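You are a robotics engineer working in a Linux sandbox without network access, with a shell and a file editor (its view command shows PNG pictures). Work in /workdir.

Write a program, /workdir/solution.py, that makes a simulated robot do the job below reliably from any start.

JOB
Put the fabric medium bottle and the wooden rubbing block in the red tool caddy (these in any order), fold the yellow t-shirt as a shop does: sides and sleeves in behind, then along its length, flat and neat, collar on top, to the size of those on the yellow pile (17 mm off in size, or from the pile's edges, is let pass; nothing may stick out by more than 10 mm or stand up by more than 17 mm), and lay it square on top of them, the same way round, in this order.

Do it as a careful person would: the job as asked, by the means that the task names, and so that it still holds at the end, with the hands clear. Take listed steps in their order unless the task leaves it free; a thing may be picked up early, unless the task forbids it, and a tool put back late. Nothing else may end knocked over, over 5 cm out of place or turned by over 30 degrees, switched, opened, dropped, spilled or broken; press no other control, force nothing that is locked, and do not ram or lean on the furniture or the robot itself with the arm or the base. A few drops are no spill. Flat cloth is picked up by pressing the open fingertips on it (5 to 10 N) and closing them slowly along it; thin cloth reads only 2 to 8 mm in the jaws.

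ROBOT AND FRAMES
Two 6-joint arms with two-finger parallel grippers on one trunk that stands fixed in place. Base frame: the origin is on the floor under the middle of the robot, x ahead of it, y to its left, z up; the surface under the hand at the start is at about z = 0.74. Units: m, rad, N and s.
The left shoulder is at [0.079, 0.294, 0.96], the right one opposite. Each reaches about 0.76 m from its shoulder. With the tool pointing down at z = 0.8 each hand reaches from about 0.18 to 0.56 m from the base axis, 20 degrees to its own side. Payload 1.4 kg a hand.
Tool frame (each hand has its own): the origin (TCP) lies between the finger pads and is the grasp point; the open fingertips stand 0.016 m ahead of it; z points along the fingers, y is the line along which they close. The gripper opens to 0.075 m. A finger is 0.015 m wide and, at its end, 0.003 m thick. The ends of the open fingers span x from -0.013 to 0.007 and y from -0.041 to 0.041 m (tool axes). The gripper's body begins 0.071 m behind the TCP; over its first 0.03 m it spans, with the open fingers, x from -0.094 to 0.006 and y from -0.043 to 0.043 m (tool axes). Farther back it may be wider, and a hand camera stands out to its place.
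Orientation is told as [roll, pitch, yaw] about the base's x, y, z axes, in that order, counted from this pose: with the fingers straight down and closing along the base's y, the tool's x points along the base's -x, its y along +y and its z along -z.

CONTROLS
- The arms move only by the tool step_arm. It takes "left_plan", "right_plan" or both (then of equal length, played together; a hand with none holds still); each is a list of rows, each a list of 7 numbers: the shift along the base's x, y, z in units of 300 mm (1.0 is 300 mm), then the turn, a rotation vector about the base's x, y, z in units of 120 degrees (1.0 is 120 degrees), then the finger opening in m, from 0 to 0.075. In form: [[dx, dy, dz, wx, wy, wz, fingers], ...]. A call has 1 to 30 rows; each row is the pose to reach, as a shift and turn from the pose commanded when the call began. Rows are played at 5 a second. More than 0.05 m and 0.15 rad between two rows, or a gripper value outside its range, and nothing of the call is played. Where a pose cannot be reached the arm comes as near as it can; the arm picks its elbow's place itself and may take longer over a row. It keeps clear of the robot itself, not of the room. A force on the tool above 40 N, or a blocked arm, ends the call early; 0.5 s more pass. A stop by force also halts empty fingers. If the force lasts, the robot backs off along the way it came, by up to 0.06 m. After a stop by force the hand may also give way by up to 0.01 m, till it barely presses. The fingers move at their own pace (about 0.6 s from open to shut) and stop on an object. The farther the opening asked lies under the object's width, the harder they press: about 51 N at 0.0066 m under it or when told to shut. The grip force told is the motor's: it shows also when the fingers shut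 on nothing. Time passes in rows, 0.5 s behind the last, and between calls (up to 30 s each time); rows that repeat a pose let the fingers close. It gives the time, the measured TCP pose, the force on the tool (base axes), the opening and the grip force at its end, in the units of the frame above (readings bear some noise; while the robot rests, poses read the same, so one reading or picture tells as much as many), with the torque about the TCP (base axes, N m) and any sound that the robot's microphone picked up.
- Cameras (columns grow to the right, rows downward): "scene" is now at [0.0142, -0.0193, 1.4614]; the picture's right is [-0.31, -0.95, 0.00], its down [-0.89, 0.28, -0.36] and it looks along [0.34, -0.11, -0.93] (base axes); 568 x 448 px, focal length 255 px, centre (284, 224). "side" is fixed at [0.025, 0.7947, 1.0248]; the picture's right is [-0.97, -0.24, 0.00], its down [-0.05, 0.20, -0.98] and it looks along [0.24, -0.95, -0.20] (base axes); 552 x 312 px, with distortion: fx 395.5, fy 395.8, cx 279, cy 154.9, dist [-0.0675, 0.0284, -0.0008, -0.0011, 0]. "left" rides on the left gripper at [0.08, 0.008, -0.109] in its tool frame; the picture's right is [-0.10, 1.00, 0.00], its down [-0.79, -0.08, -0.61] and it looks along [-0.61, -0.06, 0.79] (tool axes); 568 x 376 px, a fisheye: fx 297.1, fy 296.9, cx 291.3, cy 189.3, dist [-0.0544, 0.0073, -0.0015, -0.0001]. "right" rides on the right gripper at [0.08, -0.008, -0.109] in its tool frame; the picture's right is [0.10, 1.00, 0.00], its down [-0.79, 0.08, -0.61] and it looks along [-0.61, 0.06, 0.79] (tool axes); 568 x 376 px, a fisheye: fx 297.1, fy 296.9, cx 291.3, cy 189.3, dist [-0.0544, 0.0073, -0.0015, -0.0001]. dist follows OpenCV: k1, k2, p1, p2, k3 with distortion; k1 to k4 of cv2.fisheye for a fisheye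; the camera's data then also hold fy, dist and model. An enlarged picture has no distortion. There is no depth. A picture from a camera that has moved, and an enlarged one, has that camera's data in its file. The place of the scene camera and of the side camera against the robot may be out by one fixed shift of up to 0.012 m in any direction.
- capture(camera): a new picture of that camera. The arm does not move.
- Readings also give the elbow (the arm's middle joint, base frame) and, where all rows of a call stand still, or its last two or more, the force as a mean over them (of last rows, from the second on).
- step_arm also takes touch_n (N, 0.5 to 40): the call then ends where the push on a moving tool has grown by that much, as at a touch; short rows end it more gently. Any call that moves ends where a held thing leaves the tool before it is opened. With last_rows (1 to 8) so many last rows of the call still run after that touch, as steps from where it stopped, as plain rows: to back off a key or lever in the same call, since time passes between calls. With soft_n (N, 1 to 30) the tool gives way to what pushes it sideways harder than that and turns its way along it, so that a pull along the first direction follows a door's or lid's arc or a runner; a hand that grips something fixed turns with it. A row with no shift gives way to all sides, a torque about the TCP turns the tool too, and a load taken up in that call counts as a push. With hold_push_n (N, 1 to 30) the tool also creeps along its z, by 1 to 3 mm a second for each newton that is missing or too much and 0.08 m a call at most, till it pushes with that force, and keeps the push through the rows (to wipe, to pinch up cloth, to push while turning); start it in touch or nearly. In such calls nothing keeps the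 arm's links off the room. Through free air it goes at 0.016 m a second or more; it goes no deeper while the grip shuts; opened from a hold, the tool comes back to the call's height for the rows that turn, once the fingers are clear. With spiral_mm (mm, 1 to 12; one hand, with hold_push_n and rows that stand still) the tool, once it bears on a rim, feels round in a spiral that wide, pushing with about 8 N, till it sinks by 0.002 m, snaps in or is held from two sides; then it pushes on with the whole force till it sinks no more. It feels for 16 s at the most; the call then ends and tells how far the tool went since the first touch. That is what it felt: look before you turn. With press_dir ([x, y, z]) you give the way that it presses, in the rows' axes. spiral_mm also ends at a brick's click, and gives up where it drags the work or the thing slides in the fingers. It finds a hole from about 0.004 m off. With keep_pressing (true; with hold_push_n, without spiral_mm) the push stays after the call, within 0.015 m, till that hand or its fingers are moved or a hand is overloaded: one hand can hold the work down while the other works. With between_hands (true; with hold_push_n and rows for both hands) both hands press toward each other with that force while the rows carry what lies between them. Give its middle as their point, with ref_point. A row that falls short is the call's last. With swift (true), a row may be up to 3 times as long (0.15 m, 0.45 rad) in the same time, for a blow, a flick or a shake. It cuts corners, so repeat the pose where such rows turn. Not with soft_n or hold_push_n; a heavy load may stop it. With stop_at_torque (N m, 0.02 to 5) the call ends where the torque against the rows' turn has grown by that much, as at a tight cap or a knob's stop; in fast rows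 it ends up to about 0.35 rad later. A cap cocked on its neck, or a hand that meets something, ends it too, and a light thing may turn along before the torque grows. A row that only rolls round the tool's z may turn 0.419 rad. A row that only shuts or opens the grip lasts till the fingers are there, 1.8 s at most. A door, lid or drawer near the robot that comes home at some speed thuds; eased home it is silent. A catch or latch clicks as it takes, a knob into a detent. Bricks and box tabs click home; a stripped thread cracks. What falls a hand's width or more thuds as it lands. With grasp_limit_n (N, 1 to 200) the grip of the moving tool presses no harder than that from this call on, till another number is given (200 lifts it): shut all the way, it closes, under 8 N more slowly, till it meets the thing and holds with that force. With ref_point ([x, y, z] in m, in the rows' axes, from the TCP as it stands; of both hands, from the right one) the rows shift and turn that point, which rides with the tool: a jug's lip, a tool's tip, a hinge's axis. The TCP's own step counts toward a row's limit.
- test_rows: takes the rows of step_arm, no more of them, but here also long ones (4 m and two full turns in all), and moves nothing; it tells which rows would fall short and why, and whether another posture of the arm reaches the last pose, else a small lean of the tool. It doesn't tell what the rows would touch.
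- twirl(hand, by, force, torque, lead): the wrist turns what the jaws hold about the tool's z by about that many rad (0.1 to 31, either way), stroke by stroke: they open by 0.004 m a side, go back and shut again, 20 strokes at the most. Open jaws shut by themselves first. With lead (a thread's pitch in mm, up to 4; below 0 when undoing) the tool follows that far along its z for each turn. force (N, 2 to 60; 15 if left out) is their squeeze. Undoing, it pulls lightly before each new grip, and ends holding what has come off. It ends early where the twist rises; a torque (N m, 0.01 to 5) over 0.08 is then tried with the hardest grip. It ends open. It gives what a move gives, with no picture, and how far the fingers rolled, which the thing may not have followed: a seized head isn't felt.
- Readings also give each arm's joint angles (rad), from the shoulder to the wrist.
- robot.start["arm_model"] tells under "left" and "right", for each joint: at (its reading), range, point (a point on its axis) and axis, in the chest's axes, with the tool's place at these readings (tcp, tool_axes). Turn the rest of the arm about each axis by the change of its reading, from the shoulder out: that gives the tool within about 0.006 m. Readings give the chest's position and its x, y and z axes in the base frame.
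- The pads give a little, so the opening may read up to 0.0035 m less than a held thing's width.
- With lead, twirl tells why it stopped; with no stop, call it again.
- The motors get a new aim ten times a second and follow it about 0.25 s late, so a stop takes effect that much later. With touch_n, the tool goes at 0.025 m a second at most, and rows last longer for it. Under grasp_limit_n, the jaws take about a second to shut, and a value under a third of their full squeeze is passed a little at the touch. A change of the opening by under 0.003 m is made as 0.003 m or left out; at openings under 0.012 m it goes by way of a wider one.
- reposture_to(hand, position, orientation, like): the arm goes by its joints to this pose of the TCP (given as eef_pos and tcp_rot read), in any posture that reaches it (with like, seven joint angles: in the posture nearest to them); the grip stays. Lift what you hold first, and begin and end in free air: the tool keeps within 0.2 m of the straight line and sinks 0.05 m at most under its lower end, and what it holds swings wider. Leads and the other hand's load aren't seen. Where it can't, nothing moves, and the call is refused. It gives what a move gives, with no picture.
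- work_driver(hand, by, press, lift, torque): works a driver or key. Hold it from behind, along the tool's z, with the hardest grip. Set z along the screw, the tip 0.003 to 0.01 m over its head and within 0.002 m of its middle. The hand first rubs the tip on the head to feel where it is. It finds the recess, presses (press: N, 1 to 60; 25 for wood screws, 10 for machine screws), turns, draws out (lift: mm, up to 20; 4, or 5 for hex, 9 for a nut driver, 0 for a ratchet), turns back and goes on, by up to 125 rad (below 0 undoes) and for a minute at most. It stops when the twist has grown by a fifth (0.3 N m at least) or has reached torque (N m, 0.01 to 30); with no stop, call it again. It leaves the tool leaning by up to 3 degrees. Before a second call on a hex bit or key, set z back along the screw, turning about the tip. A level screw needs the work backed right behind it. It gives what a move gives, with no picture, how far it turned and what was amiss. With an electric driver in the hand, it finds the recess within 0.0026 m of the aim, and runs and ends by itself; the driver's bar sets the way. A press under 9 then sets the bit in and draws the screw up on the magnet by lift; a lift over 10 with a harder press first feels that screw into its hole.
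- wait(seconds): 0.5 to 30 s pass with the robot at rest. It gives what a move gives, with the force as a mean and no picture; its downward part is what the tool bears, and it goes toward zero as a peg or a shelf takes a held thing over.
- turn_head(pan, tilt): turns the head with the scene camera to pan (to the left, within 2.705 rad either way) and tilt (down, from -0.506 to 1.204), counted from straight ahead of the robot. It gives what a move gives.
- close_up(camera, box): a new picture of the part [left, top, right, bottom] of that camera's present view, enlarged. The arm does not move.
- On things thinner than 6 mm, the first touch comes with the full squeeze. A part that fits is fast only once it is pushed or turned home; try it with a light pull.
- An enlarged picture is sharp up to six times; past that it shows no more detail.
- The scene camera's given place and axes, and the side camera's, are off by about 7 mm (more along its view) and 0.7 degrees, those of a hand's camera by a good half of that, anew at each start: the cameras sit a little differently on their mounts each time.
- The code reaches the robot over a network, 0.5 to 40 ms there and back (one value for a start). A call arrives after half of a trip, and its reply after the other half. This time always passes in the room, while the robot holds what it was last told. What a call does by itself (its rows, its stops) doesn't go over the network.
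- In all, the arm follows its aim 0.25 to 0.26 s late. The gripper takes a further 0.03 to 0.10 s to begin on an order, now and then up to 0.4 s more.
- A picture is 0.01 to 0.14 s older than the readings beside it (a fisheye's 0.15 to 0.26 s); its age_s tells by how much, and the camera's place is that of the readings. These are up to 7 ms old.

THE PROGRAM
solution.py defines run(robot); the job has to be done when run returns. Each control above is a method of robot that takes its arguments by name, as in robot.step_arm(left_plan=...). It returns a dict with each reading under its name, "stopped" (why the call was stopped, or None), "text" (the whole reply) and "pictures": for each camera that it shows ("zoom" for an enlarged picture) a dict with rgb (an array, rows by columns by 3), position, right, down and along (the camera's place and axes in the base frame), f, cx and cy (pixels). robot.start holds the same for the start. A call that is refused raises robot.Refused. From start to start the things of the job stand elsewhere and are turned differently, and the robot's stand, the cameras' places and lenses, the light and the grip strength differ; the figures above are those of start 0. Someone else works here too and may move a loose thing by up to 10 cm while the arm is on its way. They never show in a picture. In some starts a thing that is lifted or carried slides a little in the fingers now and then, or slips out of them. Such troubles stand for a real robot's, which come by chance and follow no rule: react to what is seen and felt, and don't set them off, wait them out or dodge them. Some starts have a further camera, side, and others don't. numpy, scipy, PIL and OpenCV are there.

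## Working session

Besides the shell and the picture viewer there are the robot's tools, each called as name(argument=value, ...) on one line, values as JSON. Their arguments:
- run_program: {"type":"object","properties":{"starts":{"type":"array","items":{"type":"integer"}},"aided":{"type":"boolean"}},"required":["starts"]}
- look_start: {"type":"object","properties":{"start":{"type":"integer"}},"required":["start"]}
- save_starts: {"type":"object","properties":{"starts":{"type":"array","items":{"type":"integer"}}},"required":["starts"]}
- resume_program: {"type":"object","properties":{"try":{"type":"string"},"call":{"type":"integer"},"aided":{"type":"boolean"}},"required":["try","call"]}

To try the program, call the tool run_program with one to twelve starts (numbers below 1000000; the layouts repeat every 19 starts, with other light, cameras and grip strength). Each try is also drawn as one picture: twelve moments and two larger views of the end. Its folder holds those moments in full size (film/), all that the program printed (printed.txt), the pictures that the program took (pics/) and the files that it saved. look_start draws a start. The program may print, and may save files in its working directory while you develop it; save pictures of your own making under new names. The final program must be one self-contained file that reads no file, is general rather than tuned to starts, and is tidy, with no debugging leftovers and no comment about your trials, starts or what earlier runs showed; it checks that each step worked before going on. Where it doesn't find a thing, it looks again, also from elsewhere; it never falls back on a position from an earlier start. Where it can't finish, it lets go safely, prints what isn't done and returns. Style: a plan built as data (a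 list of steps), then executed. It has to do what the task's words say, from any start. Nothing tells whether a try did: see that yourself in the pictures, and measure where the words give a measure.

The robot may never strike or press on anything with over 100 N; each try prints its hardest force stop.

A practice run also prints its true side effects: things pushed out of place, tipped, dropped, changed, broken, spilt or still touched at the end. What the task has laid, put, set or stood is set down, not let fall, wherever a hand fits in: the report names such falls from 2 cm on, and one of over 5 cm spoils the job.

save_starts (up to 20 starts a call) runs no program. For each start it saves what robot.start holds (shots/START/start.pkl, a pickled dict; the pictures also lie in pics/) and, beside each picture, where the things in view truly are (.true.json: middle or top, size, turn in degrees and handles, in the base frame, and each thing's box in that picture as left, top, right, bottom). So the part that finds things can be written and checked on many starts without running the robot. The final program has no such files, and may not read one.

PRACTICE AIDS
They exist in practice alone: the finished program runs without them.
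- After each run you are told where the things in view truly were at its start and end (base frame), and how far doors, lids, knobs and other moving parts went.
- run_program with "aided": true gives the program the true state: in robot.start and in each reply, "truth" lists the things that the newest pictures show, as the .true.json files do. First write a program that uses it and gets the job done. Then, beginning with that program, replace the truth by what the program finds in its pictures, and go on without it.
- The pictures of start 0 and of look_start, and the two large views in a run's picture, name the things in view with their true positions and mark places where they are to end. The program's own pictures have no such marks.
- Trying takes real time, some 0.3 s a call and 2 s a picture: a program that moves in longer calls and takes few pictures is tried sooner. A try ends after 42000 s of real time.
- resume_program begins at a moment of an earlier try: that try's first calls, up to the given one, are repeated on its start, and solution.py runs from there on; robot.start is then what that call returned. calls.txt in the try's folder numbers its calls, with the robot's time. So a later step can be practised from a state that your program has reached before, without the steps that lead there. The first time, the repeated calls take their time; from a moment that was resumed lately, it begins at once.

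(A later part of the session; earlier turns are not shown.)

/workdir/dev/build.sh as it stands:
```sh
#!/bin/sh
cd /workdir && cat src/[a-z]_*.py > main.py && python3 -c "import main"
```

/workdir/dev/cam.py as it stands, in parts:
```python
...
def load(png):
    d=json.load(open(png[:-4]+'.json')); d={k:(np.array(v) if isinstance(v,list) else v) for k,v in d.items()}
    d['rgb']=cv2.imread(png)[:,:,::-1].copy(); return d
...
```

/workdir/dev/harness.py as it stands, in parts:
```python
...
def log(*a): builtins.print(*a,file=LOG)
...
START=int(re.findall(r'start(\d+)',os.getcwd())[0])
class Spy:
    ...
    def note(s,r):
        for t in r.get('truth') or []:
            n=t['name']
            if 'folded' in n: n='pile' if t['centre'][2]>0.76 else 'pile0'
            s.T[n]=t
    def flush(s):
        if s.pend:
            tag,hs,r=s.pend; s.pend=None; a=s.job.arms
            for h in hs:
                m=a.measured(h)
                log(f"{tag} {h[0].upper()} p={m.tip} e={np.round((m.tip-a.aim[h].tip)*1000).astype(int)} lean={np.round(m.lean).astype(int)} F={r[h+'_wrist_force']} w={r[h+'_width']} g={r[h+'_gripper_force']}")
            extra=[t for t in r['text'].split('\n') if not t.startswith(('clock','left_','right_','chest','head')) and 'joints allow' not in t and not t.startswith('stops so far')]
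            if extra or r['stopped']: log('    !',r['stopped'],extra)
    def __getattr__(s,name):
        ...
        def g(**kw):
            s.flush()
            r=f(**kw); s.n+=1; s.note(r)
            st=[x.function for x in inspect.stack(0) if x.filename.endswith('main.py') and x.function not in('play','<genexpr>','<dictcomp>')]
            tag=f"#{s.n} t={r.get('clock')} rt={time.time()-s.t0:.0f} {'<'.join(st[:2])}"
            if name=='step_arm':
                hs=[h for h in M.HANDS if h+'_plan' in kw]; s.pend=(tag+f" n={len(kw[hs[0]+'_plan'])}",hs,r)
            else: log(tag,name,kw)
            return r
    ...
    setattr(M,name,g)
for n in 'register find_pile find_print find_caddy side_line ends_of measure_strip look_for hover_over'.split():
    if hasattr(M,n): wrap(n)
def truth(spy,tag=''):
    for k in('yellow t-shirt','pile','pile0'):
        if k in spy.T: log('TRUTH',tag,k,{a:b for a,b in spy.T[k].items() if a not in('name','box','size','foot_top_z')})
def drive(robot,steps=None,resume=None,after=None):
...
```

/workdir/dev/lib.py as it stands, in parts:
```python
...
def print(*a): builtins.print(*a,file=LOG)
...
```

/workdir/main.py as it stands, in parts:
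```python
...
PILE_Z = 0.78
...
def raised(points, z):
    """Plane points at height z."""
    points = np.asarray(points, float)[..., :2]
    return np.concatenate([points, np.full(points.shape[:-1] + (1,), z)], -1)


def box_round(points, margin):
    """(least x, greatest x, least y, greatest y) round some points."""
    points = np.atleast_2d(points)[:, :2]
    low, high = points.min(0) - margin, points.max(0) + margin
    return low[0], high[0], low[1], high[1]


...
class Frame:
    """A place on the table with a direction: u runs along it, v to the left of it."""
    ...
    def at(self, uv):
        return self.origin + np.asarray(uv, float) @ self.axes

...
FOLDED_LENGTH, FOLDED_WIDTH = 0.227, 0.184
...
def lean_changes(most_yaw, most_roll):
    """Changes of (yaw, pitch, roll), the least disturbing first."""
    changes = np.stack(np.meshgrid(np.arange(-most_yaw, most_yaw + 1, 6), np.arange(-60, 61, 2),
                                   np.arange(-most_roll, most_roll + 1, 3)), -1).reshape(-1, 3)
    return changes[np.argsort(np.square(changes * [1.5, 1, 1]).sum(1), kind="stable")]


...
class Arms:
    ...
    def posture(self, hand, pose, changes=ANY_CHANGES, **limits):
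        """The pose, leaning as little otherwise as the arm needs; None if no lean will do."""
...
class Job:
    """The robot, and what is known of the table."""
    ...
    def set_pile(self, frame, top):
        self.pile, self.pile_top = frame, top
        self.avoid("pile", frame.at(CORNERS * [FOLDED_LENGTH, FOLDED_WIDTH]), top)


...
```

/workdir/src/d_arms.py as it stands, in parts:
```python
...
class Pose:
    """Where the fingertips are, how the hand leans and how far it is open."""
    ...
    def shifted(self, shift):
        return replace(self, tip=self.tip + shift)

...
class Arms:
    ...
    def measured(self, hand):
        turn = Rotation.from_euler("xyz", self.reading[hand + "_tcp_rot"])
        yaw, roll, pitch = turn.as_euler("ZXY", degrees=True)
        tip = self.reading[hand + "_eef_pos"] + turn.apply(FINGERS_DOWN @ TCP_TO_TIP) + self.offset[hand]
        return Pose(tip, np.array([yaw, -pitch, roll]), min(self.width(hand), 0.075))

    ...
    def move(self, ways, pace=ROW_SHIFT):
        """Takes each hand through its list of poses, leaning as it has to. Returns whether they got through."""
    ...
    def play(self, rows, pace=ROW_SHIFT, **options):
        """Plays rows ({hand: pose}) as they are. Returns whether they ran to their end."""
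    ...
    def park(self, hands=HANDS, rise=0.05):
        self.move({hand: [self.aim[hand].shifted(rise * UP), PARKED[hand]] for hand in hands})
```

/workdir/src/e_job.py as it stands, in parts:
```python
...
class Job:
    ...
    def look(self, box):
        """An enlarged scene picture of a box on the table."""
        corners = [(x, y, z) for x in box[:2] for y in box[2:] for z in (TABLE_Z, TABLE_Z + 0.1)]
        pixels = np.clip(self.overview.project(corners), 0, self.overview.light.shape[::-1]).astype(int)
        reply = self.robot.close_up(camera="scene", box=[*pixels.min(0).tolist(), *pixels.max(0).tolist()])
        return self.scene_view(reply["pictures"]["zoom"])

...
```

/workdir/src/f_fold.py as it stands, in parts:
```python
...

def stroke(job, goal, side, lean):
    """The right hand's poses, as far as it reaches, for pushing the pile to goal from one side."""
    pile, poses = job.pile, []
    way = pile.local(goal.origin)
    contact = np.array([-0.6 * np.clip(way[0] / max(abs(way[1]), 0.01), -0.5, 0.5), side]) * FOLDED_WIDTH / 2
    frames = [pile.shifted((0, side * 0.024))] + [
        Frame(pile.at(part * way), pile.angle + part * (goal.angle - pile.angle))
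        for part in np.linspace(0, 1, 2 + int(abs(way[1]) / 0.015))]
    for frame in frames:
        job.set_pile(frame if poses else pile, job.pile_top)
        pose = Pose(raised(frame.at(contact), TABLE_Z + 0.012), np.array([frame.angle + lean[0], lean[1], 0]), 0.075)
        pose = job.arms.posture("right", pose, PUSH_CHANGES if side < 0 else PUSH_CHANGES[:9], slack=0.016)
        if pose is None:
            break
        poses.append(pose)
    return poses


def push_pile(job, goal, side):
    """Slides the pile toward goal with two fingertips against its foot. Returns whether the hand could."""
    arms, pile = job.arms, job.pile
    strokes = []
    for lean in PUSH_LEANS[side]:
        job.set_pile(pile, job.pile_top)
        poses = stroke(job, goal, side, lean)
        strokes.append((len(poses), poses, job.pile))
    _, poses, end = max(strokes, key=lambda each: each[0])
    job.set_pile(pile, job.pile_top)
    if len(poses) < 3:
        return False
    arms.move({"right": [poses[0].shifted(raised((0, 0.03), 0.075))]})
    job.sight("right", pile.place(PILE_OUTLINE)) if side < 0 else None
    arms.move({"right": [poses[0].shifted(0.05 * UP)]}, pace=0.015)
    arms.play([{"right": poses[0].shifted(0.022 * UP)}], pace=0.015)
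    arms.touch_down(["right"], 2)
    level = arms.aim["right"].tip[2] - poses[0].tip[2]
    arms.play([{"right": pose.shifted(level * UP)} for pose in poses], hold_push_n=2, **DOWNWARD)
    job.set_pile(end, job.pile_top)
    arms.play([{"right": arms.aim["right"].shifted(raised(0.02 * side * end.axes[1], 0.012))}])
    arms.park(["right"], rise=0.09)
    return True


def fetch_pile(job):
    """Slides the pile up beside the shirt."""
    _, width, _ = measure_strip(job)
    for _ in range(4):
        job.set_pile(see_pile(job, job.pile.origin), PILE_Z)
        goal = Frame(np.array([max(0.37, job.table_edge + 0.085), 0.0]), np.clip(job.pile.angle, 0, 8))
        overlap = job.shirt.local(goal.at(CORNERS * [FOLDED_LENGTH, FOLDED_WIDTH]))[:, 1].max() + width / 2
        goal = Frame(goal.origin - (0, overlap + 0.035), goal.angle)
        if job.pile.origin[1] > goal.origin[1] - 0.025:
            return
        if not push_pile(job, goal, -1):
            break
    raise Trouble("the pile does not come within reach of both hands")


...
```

```bash
cd /workdir; python3 - <<'E'
s=open('src/f_fold.py').read()
s=s.replace("def stroke(job, goal, side, lean):","def stroke(job, goal, side, lean, along):")
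s=s.replace("contact = np.array([-0.6 * np.clip(way[0] / max(abs(way[1]), 0.01), -0.5, 0.5), side]) * FOLDED_WIDTH / 2","contact = (along - 0.055 * np.clip(way[0] / max(abs(way[1]), 0.01), -0.5, 0.5), side * FOLDED_WIDTH / 2)")
s=s.replace("def push_pile(job, goal, side):","def push_pile(job, goal, side, along=0.0):").replace("stroke(job, goal, side, lean)\n","stroke(job, goal, side, lean, along)\n")
s=s.replace("        if not push_pile(job, goal, -1):","        if not (push_pile(job, goal, -1) or push_pile(job, job.pile.shifted((0, 0.08)), -1, along=-0.028)):")
open('src/f_fold.py','w').write(s)
s=open('dev/harness.py').read()
s=s.replace("'register find_pile find_print find_caddy side_line ends_of measure_strip look_for hover_over'","'register see_pile find_caddy side_line measure_strip look_for hover_over'")
s=s.replace("            else: log(tag,name,kw)","            elif name=='test_rows':\n                if not r['every row is in reach']: log(tag,'TEST',r['text'][:300])\n            else: log(tag,name,kw)")
s=s.replace("r=f(**kw); s.n+=1; s.note(r)","r=f(**kw); s.n+=1; s.note(r)")
open('dev/harness.py','w').write(s)
E
sh dev/build.sh; python3 dev/dry.py 9 99 2>&1 | sed "s/np.float64//g; s/array//g; s/Frame//; s/'//g" | cut -c1-190; grep -c . runs/015_start10/calls.txt; head -8 runs/015_start10/calls.txt
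cat > solution.py <<'E'
import sys; sys.path.insert(0,'/workdir/dev')
from harness import *
def after(k,job,spy):
    a=job.arms
    if k==0 and START in(18,10):
        wall=a.obstacles['wall'][1][1]; keep=a.obstacles.pop('wall')
        p=M.Pose(np.array([.36,wall+.05,.86]),np.array([-80,55,0]),0.0)
        a.move({'right':[p]}); a.play([{'right':p.shifted(np.array([0,-.10,0]))}],pace=.008,touch_n=10); spy.flush()
        log('WALL est',wall,'tip',a.measured('right').tip,'shirt',job.shirt); a.play([{'right':p}]); a.obstacles['wall']=keep; a.park(['right'])
    if k in(8,): job.look(M.box_round(job.pile.origin,.19)); truth(spy,'end')
def run(robot): drive(robot,after=after)
E
```

```text
== 9 (0.343, -0.19, 0.5, -0.606, 2)
  take_hem        t=10 cpu=0.5 {slackL: 0.022, slackR: 0.095, gap: 0.204, room: 0.002} [ 0.23  -0.039  0.753] [ 0.42 -0.42  1.28] [  0. -18. -16.] [-15.  80.   0.]
  take_shoulder   t=8 cpu=0.1 {slackL: 0.137, slackR: 0.025, gap: 0.029, room: 0.002} [ 0.23  -0.039  0.753] [ 0.602 -0.039  0.743] [  0. -18. -16.] [ 0. 31.  3.]
  fold_sides      t=15 cpu=1.7 {slackL: 0.0, slackR: 0.019, gap: 0.001, room: 0.009}
  TROUBLE draw the pile within reach of both hands the pile does not come within reach of both hands
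== 99 (0.293, -0.29, 0.47, -0.7, -12)
  take_hem        t=9 cpu=0.2 {slackL: 0.02, slackR: 0.095, gap: 0.098, room: 0.001} [ 0.281 -0.184  0.756] [ 0.42 -0.42  1.28] [-12.  10. -25.] [-15.  80.   0.]
  take_shoulder   t=7 cpu=0.1 {slackL: 0.09, slackR: 0.024, gap: 0.024, room: 0.001} [ 0.281 -0.184  0.756] [ 0.653 -0.184  0.742] [-12.  10. -25.] [ 0. 31.  0.]
  fold_sides      t=16 cpu=1.8 {slackL: 0.0, slackR: 0.019, gap: -0.005, room: 0.0}
  fetch_pile      t=32 cpu=0.5 {slackL: 0.167, slackR: 0.005, gap: 0.377, room: 0.002} (origin=([ 0.37 , -0.316]), angle=(0.0))
  fold_onto_pile  t=25 cpu=1.7 {slackL: 0.019, slackR: 0.0, gap: 0.003, room: 0.005} (origin=([ 0.37 , -0.316]), angle=(0.0))
  return_pile     t=21 cpu=0.4 {slackL: 0.167, slackR: 0.0, gap: 0.332, room: 0.056} (origin=([ 0.47, -0.7 ]), angle=(-12.0))
262
1 3.0 s step_arm
2 5.6 s step_arm
3 5.7 s test_rows
4 5.7 s test_rows
5 5.8 s test_rows
6 5.9 s test_rows
7 6.0 s test_rows
8 6.0 s test_rows
```

```bash
cd /workdir; cat solution.py; python3 - <<'E'
import sys; sys.path[:0]=['dev','.']
from main import *
import pickle
class R: start=pickle.load(open('shots/0/start.pkl','rb'))
for (px,py,pa,yc) in((.50,-.606,2,-.19),(.49,-.60,2,-.19)):
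  job=Job(R); job.set_pile(Frame(np.array([px,py]),pa),PILE_Z); job.arms.obstacles['wall']=((-1,-2,0),(2,yc-.562,2))
  for along in(0,-.028,-.04):
    for roll in(12,18,24):
        pose=Pose(raised(job.pile.at((along,-.116)),.752),np.array([pa-90,0,0]),.075)
        p=job.arms.posture('right',pose,lean_changes(0,roll),slack=.016)
        print(px,along,roll,p and p.lean)
E
```

```text
import sys; sys.path.insert(0,'/workdir/dev')
from harness import *
def after(k,job,spy):
    a=job.arms
    if k==0 and START in(18,10):
        wall=a.obstacles['wall'][1][1]; keep=a.obstacles.pop('wall')
        p=M.Pose(np.array([.36,wall+.05,.86]),np.array([-80,55,0]),0.0)
        a.move({'right':[p]}); a.play([{'right':p.shifted(np.array([0,-.10,0]))}],pace=.008,touch_n=10); spy.flush()
        log('WALL est',wall,'tip',a.measured('right').tip,'shirt',job.shirt); a.play([{'right':p}]); a.obstacles['wall']=keep; a.park(['right'])
    if k in(8,): job.look(M.box_round(job.pile.origin,.19)); truth(spy,'end')
def run(robot): drive(robot,after=after)
0.5 0 12 None
0.5 0 18 None
0.5 0 24 None
0.5 -0.028 12 None
0.5 -0.028 18 None
0.5 -0.028 24 None
0.5 -0.04 12 None
0.5 -0.04 18 None
0.5 -0.04 24 None
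0.49 0 12 None
0.49 0 18 None
0.49 0 24 None
0.49 -0.028 12 None
0.49 -0.028 18 None
0.49 -0.028 24 None
0.49 -0.04 12 None
0.49 -0.04 18 None
0.49 -0.04 24 None
```

```bash
cd /workdir; cat solution.py; wc -l src/*.py; cat dev/harness.py
```

```text
import sys; sys.path.insert(0,'/workdir/dev')
from harness import *
def after(k,job,spy):
    a=job.arms
    if k==0 and START in(18,10):
        wall=a.obstacles['wall'][1][1]; keep=a.obstacles.pop('wall')
        p=M.Pose(np.array([.36,wall+.05,.86]),np.array([-80,55,0]),0.0)
        a.move({'right':[p]}); a.play([{'right':p.shifted(np.array([0,-.10,0]))}],pace=.008,touch_n=10); spy.flush()
        log('WALL est',wall,'tip',a.measured('right').tip,'shirt',job.shirt); a.play([{'right':p}]); a.obstacles['wall']=keep; a.park(['right'])
    if k in(8,): job.look(M.box_round(job.pile.origin,.19)); truth(spy,'end')
def run(robot): drive(robot,after=after)
   94 src/a_head.py
  150 src/b_view.py
   85 src/c_find.py
  210 src/d_arms.py
  260 src/e_job.py
  278 src/f_fold.py
   25 src/g_run.py
 1102 total
"""dev wrapper: logs every call, pickles the job after each step, can resume."""
import sys,os,re,time,pickle,builtins,traceback,shutil,inspect
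import numpy as np
sys.path.insert(0,'/workdir')
shutil.copy('/workdir/main.py','main_used.py')
import main as M
np.set_printoptions(precision=4,suppress=True,linewidth=200)
LOG=open('log.txt','a',buffering=1)
def log(*a): builtins.print(*a,file=LOG)
M.print=log
START=int(re.findall(r'start(\d+)',os.getcwd())[0])
class Spy:
    def __init__(s,robot): s.r=robot; s.Refused=robot.Refused; s.start=robot.start; s.n=0; s.t0=time.time(); s.job=None; s.T={}; s.pend=None; s.note(robot.start)
    def note(s,r):
        for t in r.get('truth') or []:
            n=t['name']
            if 'folded' in n: n='pile' if t['centre'][2]>0.76 else 'pile0'
            s.T[n]=t
    def flush(s):
        if s.pend:
            tag,hs,r=s.pend; s.pend=None; a=s.job.arms
            for h in hs:
                m=a.measured(h)
                log(f"{tag} {h[0].upper()} p={m.tip} e={np.round((m.tip-a.aim[h].tip)*1000).astype(int)} lean={np.round(m.lean).astype(int)} F={r[h+'_wrist_force']} w={r[h+'_width']} g={r[h+'_gripper_force']}")
            extra=[t for t in r['text'].split('\n') if not t.startswith(('clock','left_','right_','chest','head')) and 'joints allow' not in t and not t.startswith('stops so far')]
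            if extra or r['stopped']: log('    !',r['stopped'],extra)
    def __getattr__(s,name):
        f=getattr(s.r,name)
        def g(**kw):
            s.flush()
            r=f(**kw); s.n+=1; s.note(r)
            st=[x.function for x in inspect.stack(0) if x.filename.endswith('main.py') and x.function not in('play','<genexpr>','<dictcomp>')]
            tag=f"#{s.n} t={r.get('clock')} rt={time.time()-s.t0:.0f} {'<'.join(st[:2])}"
            if name=='step_arm':
                hs=[h for h in M.HANDS if h+'_plan' in kw]; s.pend=(tag+f" n={len(kw[hs[0]+'_plan'])}",hs,r)
            elif name=='test_rows':
                if not r['every row is in reach']: log(tag,'TEST',r['text'][:300])
            else: log(tag,name,kw)
            return r
        return g
def wrap(name):
    f=getattr(M,name)
    def g(*a,**k):
        r=f(*a,**k)
        d=r
        if name=='measure_strip': d=r[:2]
        log('   >',name,d); return r
    setattr(M,name,g)
for n in 'register see_pile find_caddy side_line measure_strip look_for hover_over'.split():
    if hasattr(M,n): wrap(n)
def truth(spy,tag=''):
    for k in('yellow t-shirt','pile','pile0'):
        if k in spy.T: log('TRUTH',tag,k,{a:b for a,b in spy.T[k].items() if a not in('name','box','size','foot_top_z')})
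def drive(robot,steps=None,resume=None,after=None):
    spy=Spy(robot); job=M.Job(spy); spy.job=job
    if resume:
        d=pickle.load(open(resume,'rb')); spy.n=d.pop('n'); job.__dict__.update(d); job.robot=spy; job.arms.robot=spy
    for k,(name,action,*args) in enumerate(M.PLAN):
        if steps is not None and k not in steps: continue
        log('=====',k,name)
        try: action(job,*args)
        except Exception as e:
            spy.flush(); log('FAILED',traceback.format_exc()); print('FAILED at',k,repr(e))
            try:
                job.arms.grip(M.HANDS,0.03); job.arms.park(); job.look((0.17,0.75,-0.5,0.2)); truth(spy)
            except Exception: log(traceback.format_exc())
            return job
        spy.flush(); log('offsets',job.arms.offset); truth(spy,'(last seen)')
        job.robot=job.arms.robot=None
        pickle.dump(dict(job.__dict__,n=spy.n),open(f'state{k}.pkl','wb')); job.robot=job.arms.robot=spy
        log('saved',k,'at call',spy.n)
        if after: after(k,job,spy)
    return job
```

```bash
cd /workdir; cat src/a_head.py src/b_view.py src/c_find.py
```

```text
"""Put the bottle and the block in the caddy, fold the t-shirt and lay it on the pile.

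The shirt lies face up, so each fold is made by pinching its line at both ends, lifting it until
the part to be hidden hangs free, and laying the line down over that part. The last fold needs
both hands over the pile, so the pile is drawn in for it and slid back to its place afterwards.

Points are in the base frame, in metres; angles are in degrees.
"""
import copy
import itertools
from dataclasses import dataclass, replace

import cv2
import numpy as np
from scipy import ndimage
from scipy.spatial import cKDTree
from scipy.spatial.transform import Rotation

HANDS = ("left", "right")
SIDES = {"left": 1, "right": -1}
UP = np.array([0.0, 0.0, 1.0])
CORNERS = np.array([(0.5, 0.5), (0.5, -0.5), (-0.5, -0.5), (-0.5, 0.5)])

TABLE_Z = 0.74
CLOTH_Z = 0.743
PILE_Z = 0.78
TABLE_AREA = (0.15, 0.90, -0.85, 0.45)


class Trouble(Exception):
    """A step did not work and cannot be put right."""


# ---------------------------------------------------------------- geometry

def unit(angle):
    return np.array([np.cos(np.radians(angle)), np.sin(np.radians(angle))])


def heading(vector):
    return float(np.degrees(np.arctan2(vector[1], vector[0])))


def raised(points, z):
    """Plane points at height z."""
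    points = np.asarray(points, float)[..., :2]
    return np.concatenate([points, np.full(points.shape[:-1] + (1,), z)], -1)


def box_round(points, margin):
    """(least x, greatest x, least y, greatest y) round some points."""
    points = np.atleast_2d(points)[:, :2]
    low, high = points.min(0) - margin, points.max(0) + margin
    return low[0], high[0], low[1], high[1]


def trace(corners, step=0.002):
    """Closely spaced points along a line of corners."""
    corners = np.asarray(corners)
    return np.vstack([np.linspace(a, b, 1 + int(np.linalg.norm(b - a) / step), endpoint=False)
                      for a, b in zip(corners, corners[1:])])


@dataclass(frozen=True)
class Frame:
    """A place on the table with a direction: u runs along it, v to the left of it."""
    origin: np.ndarray
    angle: float

    @property
    def axes(self):
        return np.array([unit(self.angle), unit(self.angle + 90)])

    def at(self, uv):
        return self.origin + np.asarray(uv, float) @ self.axes

    def local(self, points):
        return (np.asarray(points, float)[..., :2] - self.origin) @ self.axes.T

    def shifted(self, uv):
        return Frame(self.at(uv), self.angle)

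    def place(self, outline):
        """Points (u, v, z) in space."""
        return np.column_stack([self.at(outline[:, :2]), outline[:, 2]])


def rectangle(points):
    """The least rectangle round some points: its frame (u along the longer side), length and width."""
    centre, size, angle = cv2.minAreaRect((points * 1000).astype(np.float32))
    if size[0] < size[1]:
        size, angle = size[::-1], angle + 90
    return Frame(np.array(centre) / 1000, (angle + 90) % 180 - 90), size[0] / 1000, size[1] / 1000


# ---------------------------------------------------------------- pictures

# Each colour is a test on log(red / green) and log(green / blue), balanced on the green table top.
TABLE_COLOUR = (-0.28, 0.28)
COLOURS = {
    "table": lambda red, yellow: (red < -0.11) & (yellow > 0.08) & (yellow < 0.55),
    "cool": lambda red, yellow: (red < -0.08) & (yellow < 0.55),
    "cloth": lambda red, yellow: (red > -0.1) & (yellow > 0.54) & (yellow - red > 0.42),
    "orange": lambda red, yellow: (red > 0.3) & (yellow > 0.45),
    "print": lambda red, yellow: (red < 0.12) & (yellow < 0.28),
    "caddy": lambda red, yellow: (red > 0.55) & (yellow > -0.05) & (yellow < 0.55),
    "cap": lambda red, yellow: (red > 0.22) & (yellow < -0.04),
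    "wood": lambda red, yellow: (red > 0.04) & (red < 0.55) & (yellow > 0.24) & (yellow < 0.66) & (abs(yellow - red - 0.26) < 0.26),
}


class View:
    """A picture with its camera."""

    def __init__(self, picture):
        self.position = np.array(picture["position"], float)
        self.axes = np.array([picture[name] for name in ("right", "down", "along")], float)
        self.focal = np.array([picture["f"], picture.get("fy", picture["f"])], float)
        self.centre = np.array([picture["cx"], picture["cy"]], float)
        self.fisheye = picture["dist"] if picture.get("model") == "fisheye" else None
        logs = np.log(cv2.GaussianBlur(np.asarray(picture["rgb"], np.float32), (0, 0), 0.9) + 4)
        self.light = logs.mean(2)
        self.redness = logs[..., 0] - logs[..., 1]
        self.yellowness = logs[..., 1] - logs[..., 2]
        table = self.colour("table")
        if table.mean() > 0.02:
            self.redness += TABLE_COLOUR[0] - np.median(self.redness[table])
            self.yellowness += TABLE_COLOUR[1] - np.median(self.yellowness[table])
        overexposed = logs[..., 0] > np.log(252)
        self.redness[overexposed] = np.maximum(self.redness[overexposed], 0.1)

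    def moved(self, motion, about):
        """The same picture, its camera shifted by motion[:3] and turned about a point by motion[3:]."""
        turn = Rotation.from_rotvec(motion[3:]).as_matrix()
        view = copy.copy(self)
        view.position = about + turn @ (self.position - about) + motion[:3]
        view.axes = self.axes @ turn.T
        return view

    def _lens(self, angle):
        return angle * (1 + sum(k * angle ** (2 * i + 2) for i, k in enumerate(self.fisheye)))

    def project(self, points):
        seen = (np.asarray(points, float) - self.position) @ self.axes.T
        if self.fisheye is None:
            return self.centre + self.focal * seen[..., :2] / np.maximum(seen[..., 2:], 1e-4)
        radius = np.linalg.norm(seen[..., :2], axis=-1, keepdims=True) + 1e-12
        angle = np.minimum(np.arctan2(radius, seen[..., 2:]), 1.6)
        return self.centre + self.focal * seen[..., :2] / radius * self._lens(angle)

    def ground(self, pixels, z):
        """Where the rays of some pixels meet the level z."""
        rays = (pixels - self.centre) / self.focal
        if self.fisheye is None:
            rays = raised(rays, 1.0)
        else:
            radius = np.linalg.norm(rays, axis=-1, keepdims=True) + 1e-12
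            angles = np.linspace(0, 1.6, 400)
            angle = np.interp(radius, self._lens(angles), angles)
            rays = np.concatenate([rays / radius * np.sin(angle), np.cos(angle)], -1)
        rays = rays @ self.axes
        return self.position[:2] + rays[..., :2] * (z - self.position[2]) / np.minimum(rays[..., 2:], -1e-3)

    def sample(self, image, points):
        """What an image of this view holds at some points in space."""
        columns, rows = self.project(points).astype(int).T
        return image.take(np.ravel_multi_index((rows, columns), image.shape, mode="clip"))

    def colour(self, name):
        """The pixels of one of the COLOURS."""
        return COLOURS[name](self.redness, self.yellowness) & (self.light > np.log(24))

    def patches(self, mask, box, heights, least_area, cell=0.001):
        """Connected sets of plane points that show on the mask at all the heights, the largest first."""
        grid = np.stack(np.meshgrid(np.arange(box[0], box[1], cell), np.arange(box[2], box[3], cell),
                                    indexing="ij"), -1)
        mask = mask.astype(np.float32)
        hit = np.ones(grid.shape[:2], bool)
        for z in heights:
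            pixels = (self.project(raised(grid, z)) - 0.5).astype(np.float32)
            hit &= cv2.remap(mask, pixels[..., 0], pixels[..., 1], cv2.INTER_LINEAR) > 0.5
        hit = ndimage.binary_opening(ndimage.binary_fill_holes(hit), iterations=2)
        labels, _ = ndimage.label(hit)
        areas = np.bincount(labels.ravel())[1:] * cell ** 2
        return [grid[labels == k + 1] for k in np.argsort(-areas) if areas[k] >= least_area]

    def cloth_edges(self):
        """Sub-pixel points where the yellow cloth meets the green table or the blue print."""
        yellow = ndimage.binary_erosion(self.colour("cloth") & (self.light > np.log(45)), iterations=2)
        if not yellow.any():
            return np.zeros((0, 2))
        warmth = self.redness + self.yellowness
        level = warmth - np.median(warmth[yellow]) + 0.5
        cool = ndimage.binary_erosion(self.colour("cool"))
        near = ndimage.maximum_filter(yellow, 13) & ndimage.maximum_filter(cool, 13)
        here, found = level[:-1, :-1], []
        for step, there in (((1, 0), level[:-1, 1:]), ((0, 1), level[1:, :-1])):
            rows, columns = np.nonzero((here * there < 0) & near[:-1, :-1])
            part = here[rows, columns] / (here[rows, columns] - there[rows, columns])
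            found.append(np.stack([columns, rows], -1) + 0.5 + np.outer(part, step))
        return np.concatenate(found)


def register(view, outline, about, spread):
    """The motion of a camera that lays an outline (points in space) on the cloth edges that it shows.

    spread says how far the camera may be off, for each of the six parts of the motion. Also
    returns the number of edge pixels that then lie on the outline.
    """
    edges = view.cloth_edges()
    level = outline[:, 2].mean()
    gaps, _ = cKDTree(outline[:, :2]).query(view.ground(edges, level))
    edges = edges[gaps < 0.05][::2]
    motion = np.zeros(6)
    if len(edges) < 20:
        return motion, 0
    _, neighbours = cKDTree(outline).query(outline, 7)
    runs = outline[neighbours] - outline[neighbours].mean(1, keepdims=True)
    tangents = 0.001 * np.linalg.eigh(runs.transpose(0, 2, 1) @ runs)[1][..., -1]
    prior = 1 / np.square(spread)
    for slack in (20, 14, 10, 7, 5, 3.5, 2.5, 2, 2):
        now = view.moved(motion, about)
        pixels = now.project(outline)
        gaps, nearest = cKDTree(pixels).query(edges)
        points, pixels = outline[nearest], pixels[nearest]
        along = now.project(points + tangents[nearest]) - pixels
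        normals = along[:, ::-1] * [1, -1] / (np.linalg.norm(along, axis=1, keepdims=True) + 1e-9)
        misses = ((edges - pixels) * normals).sum(1)
        slopes = np.stack([((view.moved(motion + nudge, about).project(points) - pixels) * normals).sum(1) / 1e-4
                           for nudge in np.eye(6) * 1e-4], 1)
        noise = np.hypot(3.0, 0.008 * slopes[:, 2])
        weights = (noise * (1 + (np.maximum(abs(misses), gaps - 4) / slack) ** 2)) ** -2
        motion += np.linalg.solve(slopes.T @ (slopes * weights[:, None]) + np.diag(prior),
                                  slopes.T @ (weights * misses) - prior * motion)
    return motion, 2 * int(((abs(misses) < 2.5) & (gaps < 6)).sum())


def chart(view, box, z):
    """The cloth edges that a view shows inside a box, as points at height z."""
    points = view.ground(view.cloth_edges(), z)
    inside = (points > box[::2]).all(1) & (points < box[1::2]).all(1)
    _, firsts = np.unique(np.round(points[inside] / 0.0015), axis=0, return_index=True)
    return raised(points[inside][firsts], z)


# ---------------------------------------------------------------- finding things

# The left half of the flat shirt: u from the hem to the collar, v from the middle line.
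HALF_SHIRT = np.array([(0, 0), (0, 0.1665), (0.2605, 0.1665), (0.2463, 0.2037), (0.336, 0.26), (0.345, 0.255),
                       (0.398, 0.1645), (0.4263, 0.0943), (0.4364, 0.0683), (0.4496, 0.0544),
                       (0.438, 0.035), (0.434, 0)])
SHIRT_OUTLINE = raised(trace(np.vstack([HALF_SHIRT * [1, -1], HALF_SHIRT[-2::-1]])), CLOTH_Z)
SHIRT_MIDDLE, PRINT_ON_SHIRT = np.array([0.227, 0.0]), np.array([0.276, 0.017])

# A shirt of the pile, from its middle: the rim that shows from the robot, and the oval of its print.
FOLDED_LENGTH, FOLDED_WIDTH = 0.227, 0.184
PRINT_ON_PILE, PRINT_RADII = np.array([-0.057, 0.017]), np.array([0.0355, 0.057])
CIRCLE = unit(np.arange(0, 360, 2)).T
PILE_RIM = trace([(-0.09, -0.087), (-0.07, -0.09), (-0.01, -0.094), (0.087, -0.091), (0.0914, -0.085), (0.099, -0.058),
                  (0.109, -0.044), (0.102, -0.025), (0.0974, 0.002), (0.102, 0.035), (0.1095, 0.053), (0.103, 0.06)])
PILE_OUTLINE = np.vstack([raised(PILE_RIM, PILE_Z - 0.009), raised(PRINT_ON_PILE + CIRCLE * PRINT_RADII, PILE_Z - 0.002)])

CADDY_SIZE, CADDY_HEIGHT = np.array([0.19, 0.13]), 0.04


def cloth_patches(view, box, heights, least_area, cell=0.001):
    cloth = view.colour("cloth") | view.colour("orange")
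    if not cloth.any():
        return []
    lit = view.light > np.percentile(view.light[cloth], 75) - 1.0
    return view.patches(ndimage.binary_closing(cloth & lit, iterations=2), box, heights, least_area, cell)


def guess_shirt(view):
    """A rough frame for the flat shirt: the origin in the middle of the hem, u toward the collar."""
    patches = cloth_patches(view, TABLE_AREA, [CLOTH_Z], 0.12, cell=0.003)
    if not patches:
        return None
    edges = cKDTree(chart(view, box_round(patches[0], 0.02), CLOTH_Z))
    frames = [Frame(patches[0].mean(0), angle).shifted(-SHIRT_MIDDLE) for angle in range(-180, 180, 4)]
    return min(frames, key=lambda frame: np.minimum(edges.query(frame.place(SHIRT_OUTLINE[::4]))[0], 0.03).mean())


def fit_outline(view, guess, outline, tilt=1e-4):
    """The frame in which an outline lies on the cloth, and the error in the camera's height and tilt that it shows."""
    motion, matched = register(view, guess.place(outline), view.position, [0.03, 0.03, tilt, tilt, tilt, 0.1])
    if matched < 200:
        return None
    turn, foot = -np.degrees(motion[5]), view.position[:2]
    frame = Frame(Frame(foot, turn).at(guess.origin - foot - motion[:2]), guess.angle + turn)
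    return frame, motion * [0, 0, 1, 1, 1, 0]


def find_prints(view, box, z):
    """The frames of the blue ovals on the shirts' chests: u toward the collar, the long axis along v."""
    cloth = view.colour("cloth") | view.colour("orange")
    for oval in view.patches(ndimage.binary_closing(view.colour("print"), iterations=2), box, [z], 0.004):
        spreads, axes = np.linalg.eigh(np.cov(oval.T))
        frame = Frame(oval.mean(0), (heading(axes[:, 0]) + 90) % 180 - 90)
        around = raised(frame.at(CIRCLE * (PRINT_RADII + 0.008)), z)
        if 4 * np.sqrt(spreads[1]) < 0.15 and view.sample(cloth, around).mean() > 0.7:
            yield frame


def find_caddy(view, box):
    for patch in view.patches(ndimage.binary_closing(view.colour("caddy"), iterations=3), box,
                              [TABLE_Z + 0.008, TABLE_Z + CADDY_HEIGHT - 0.002], 0.008, cell=0.002):
        frame, *size = rectangle(patch)
        if np.abs(size - CADDY_SIZE).max() < 0.028:
            return frame
    return None


def find_bottle(view, box):
    """The frame of the standing bottle, found by its cap, the brightest pink patch."""
    caps = [patch for patch in view.patches(view.colour("cap"), box, [TABLE_Z + 0.094, TABLE_Z + 0.1], 0.00015)
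            if rectangle(patch)[1] < 0.04]
    caps.sort(key=lambda patch: view.sample(view.light, raised(patch, TABLE_Z + 0.1)).mean())
    return Frame(caps[-1].mean(0), 0.0) if caps else None


def find_block(view, box):
    """The frame of the block, u along its length."""
    wood = ndimage.binary_closing(view.colour("wood") & ~view.colour("cloth"), iterations=2)
    for patch in view.patches(wood, box, [TABLE_Z + 0.024, TABLE_Z + 0.034], 0.0015):
        frame, length, width = rectangle(patch)
        if 0.05 < length < 0.09 and 0.028 < width < 0.058:
            return frame
    return None
```

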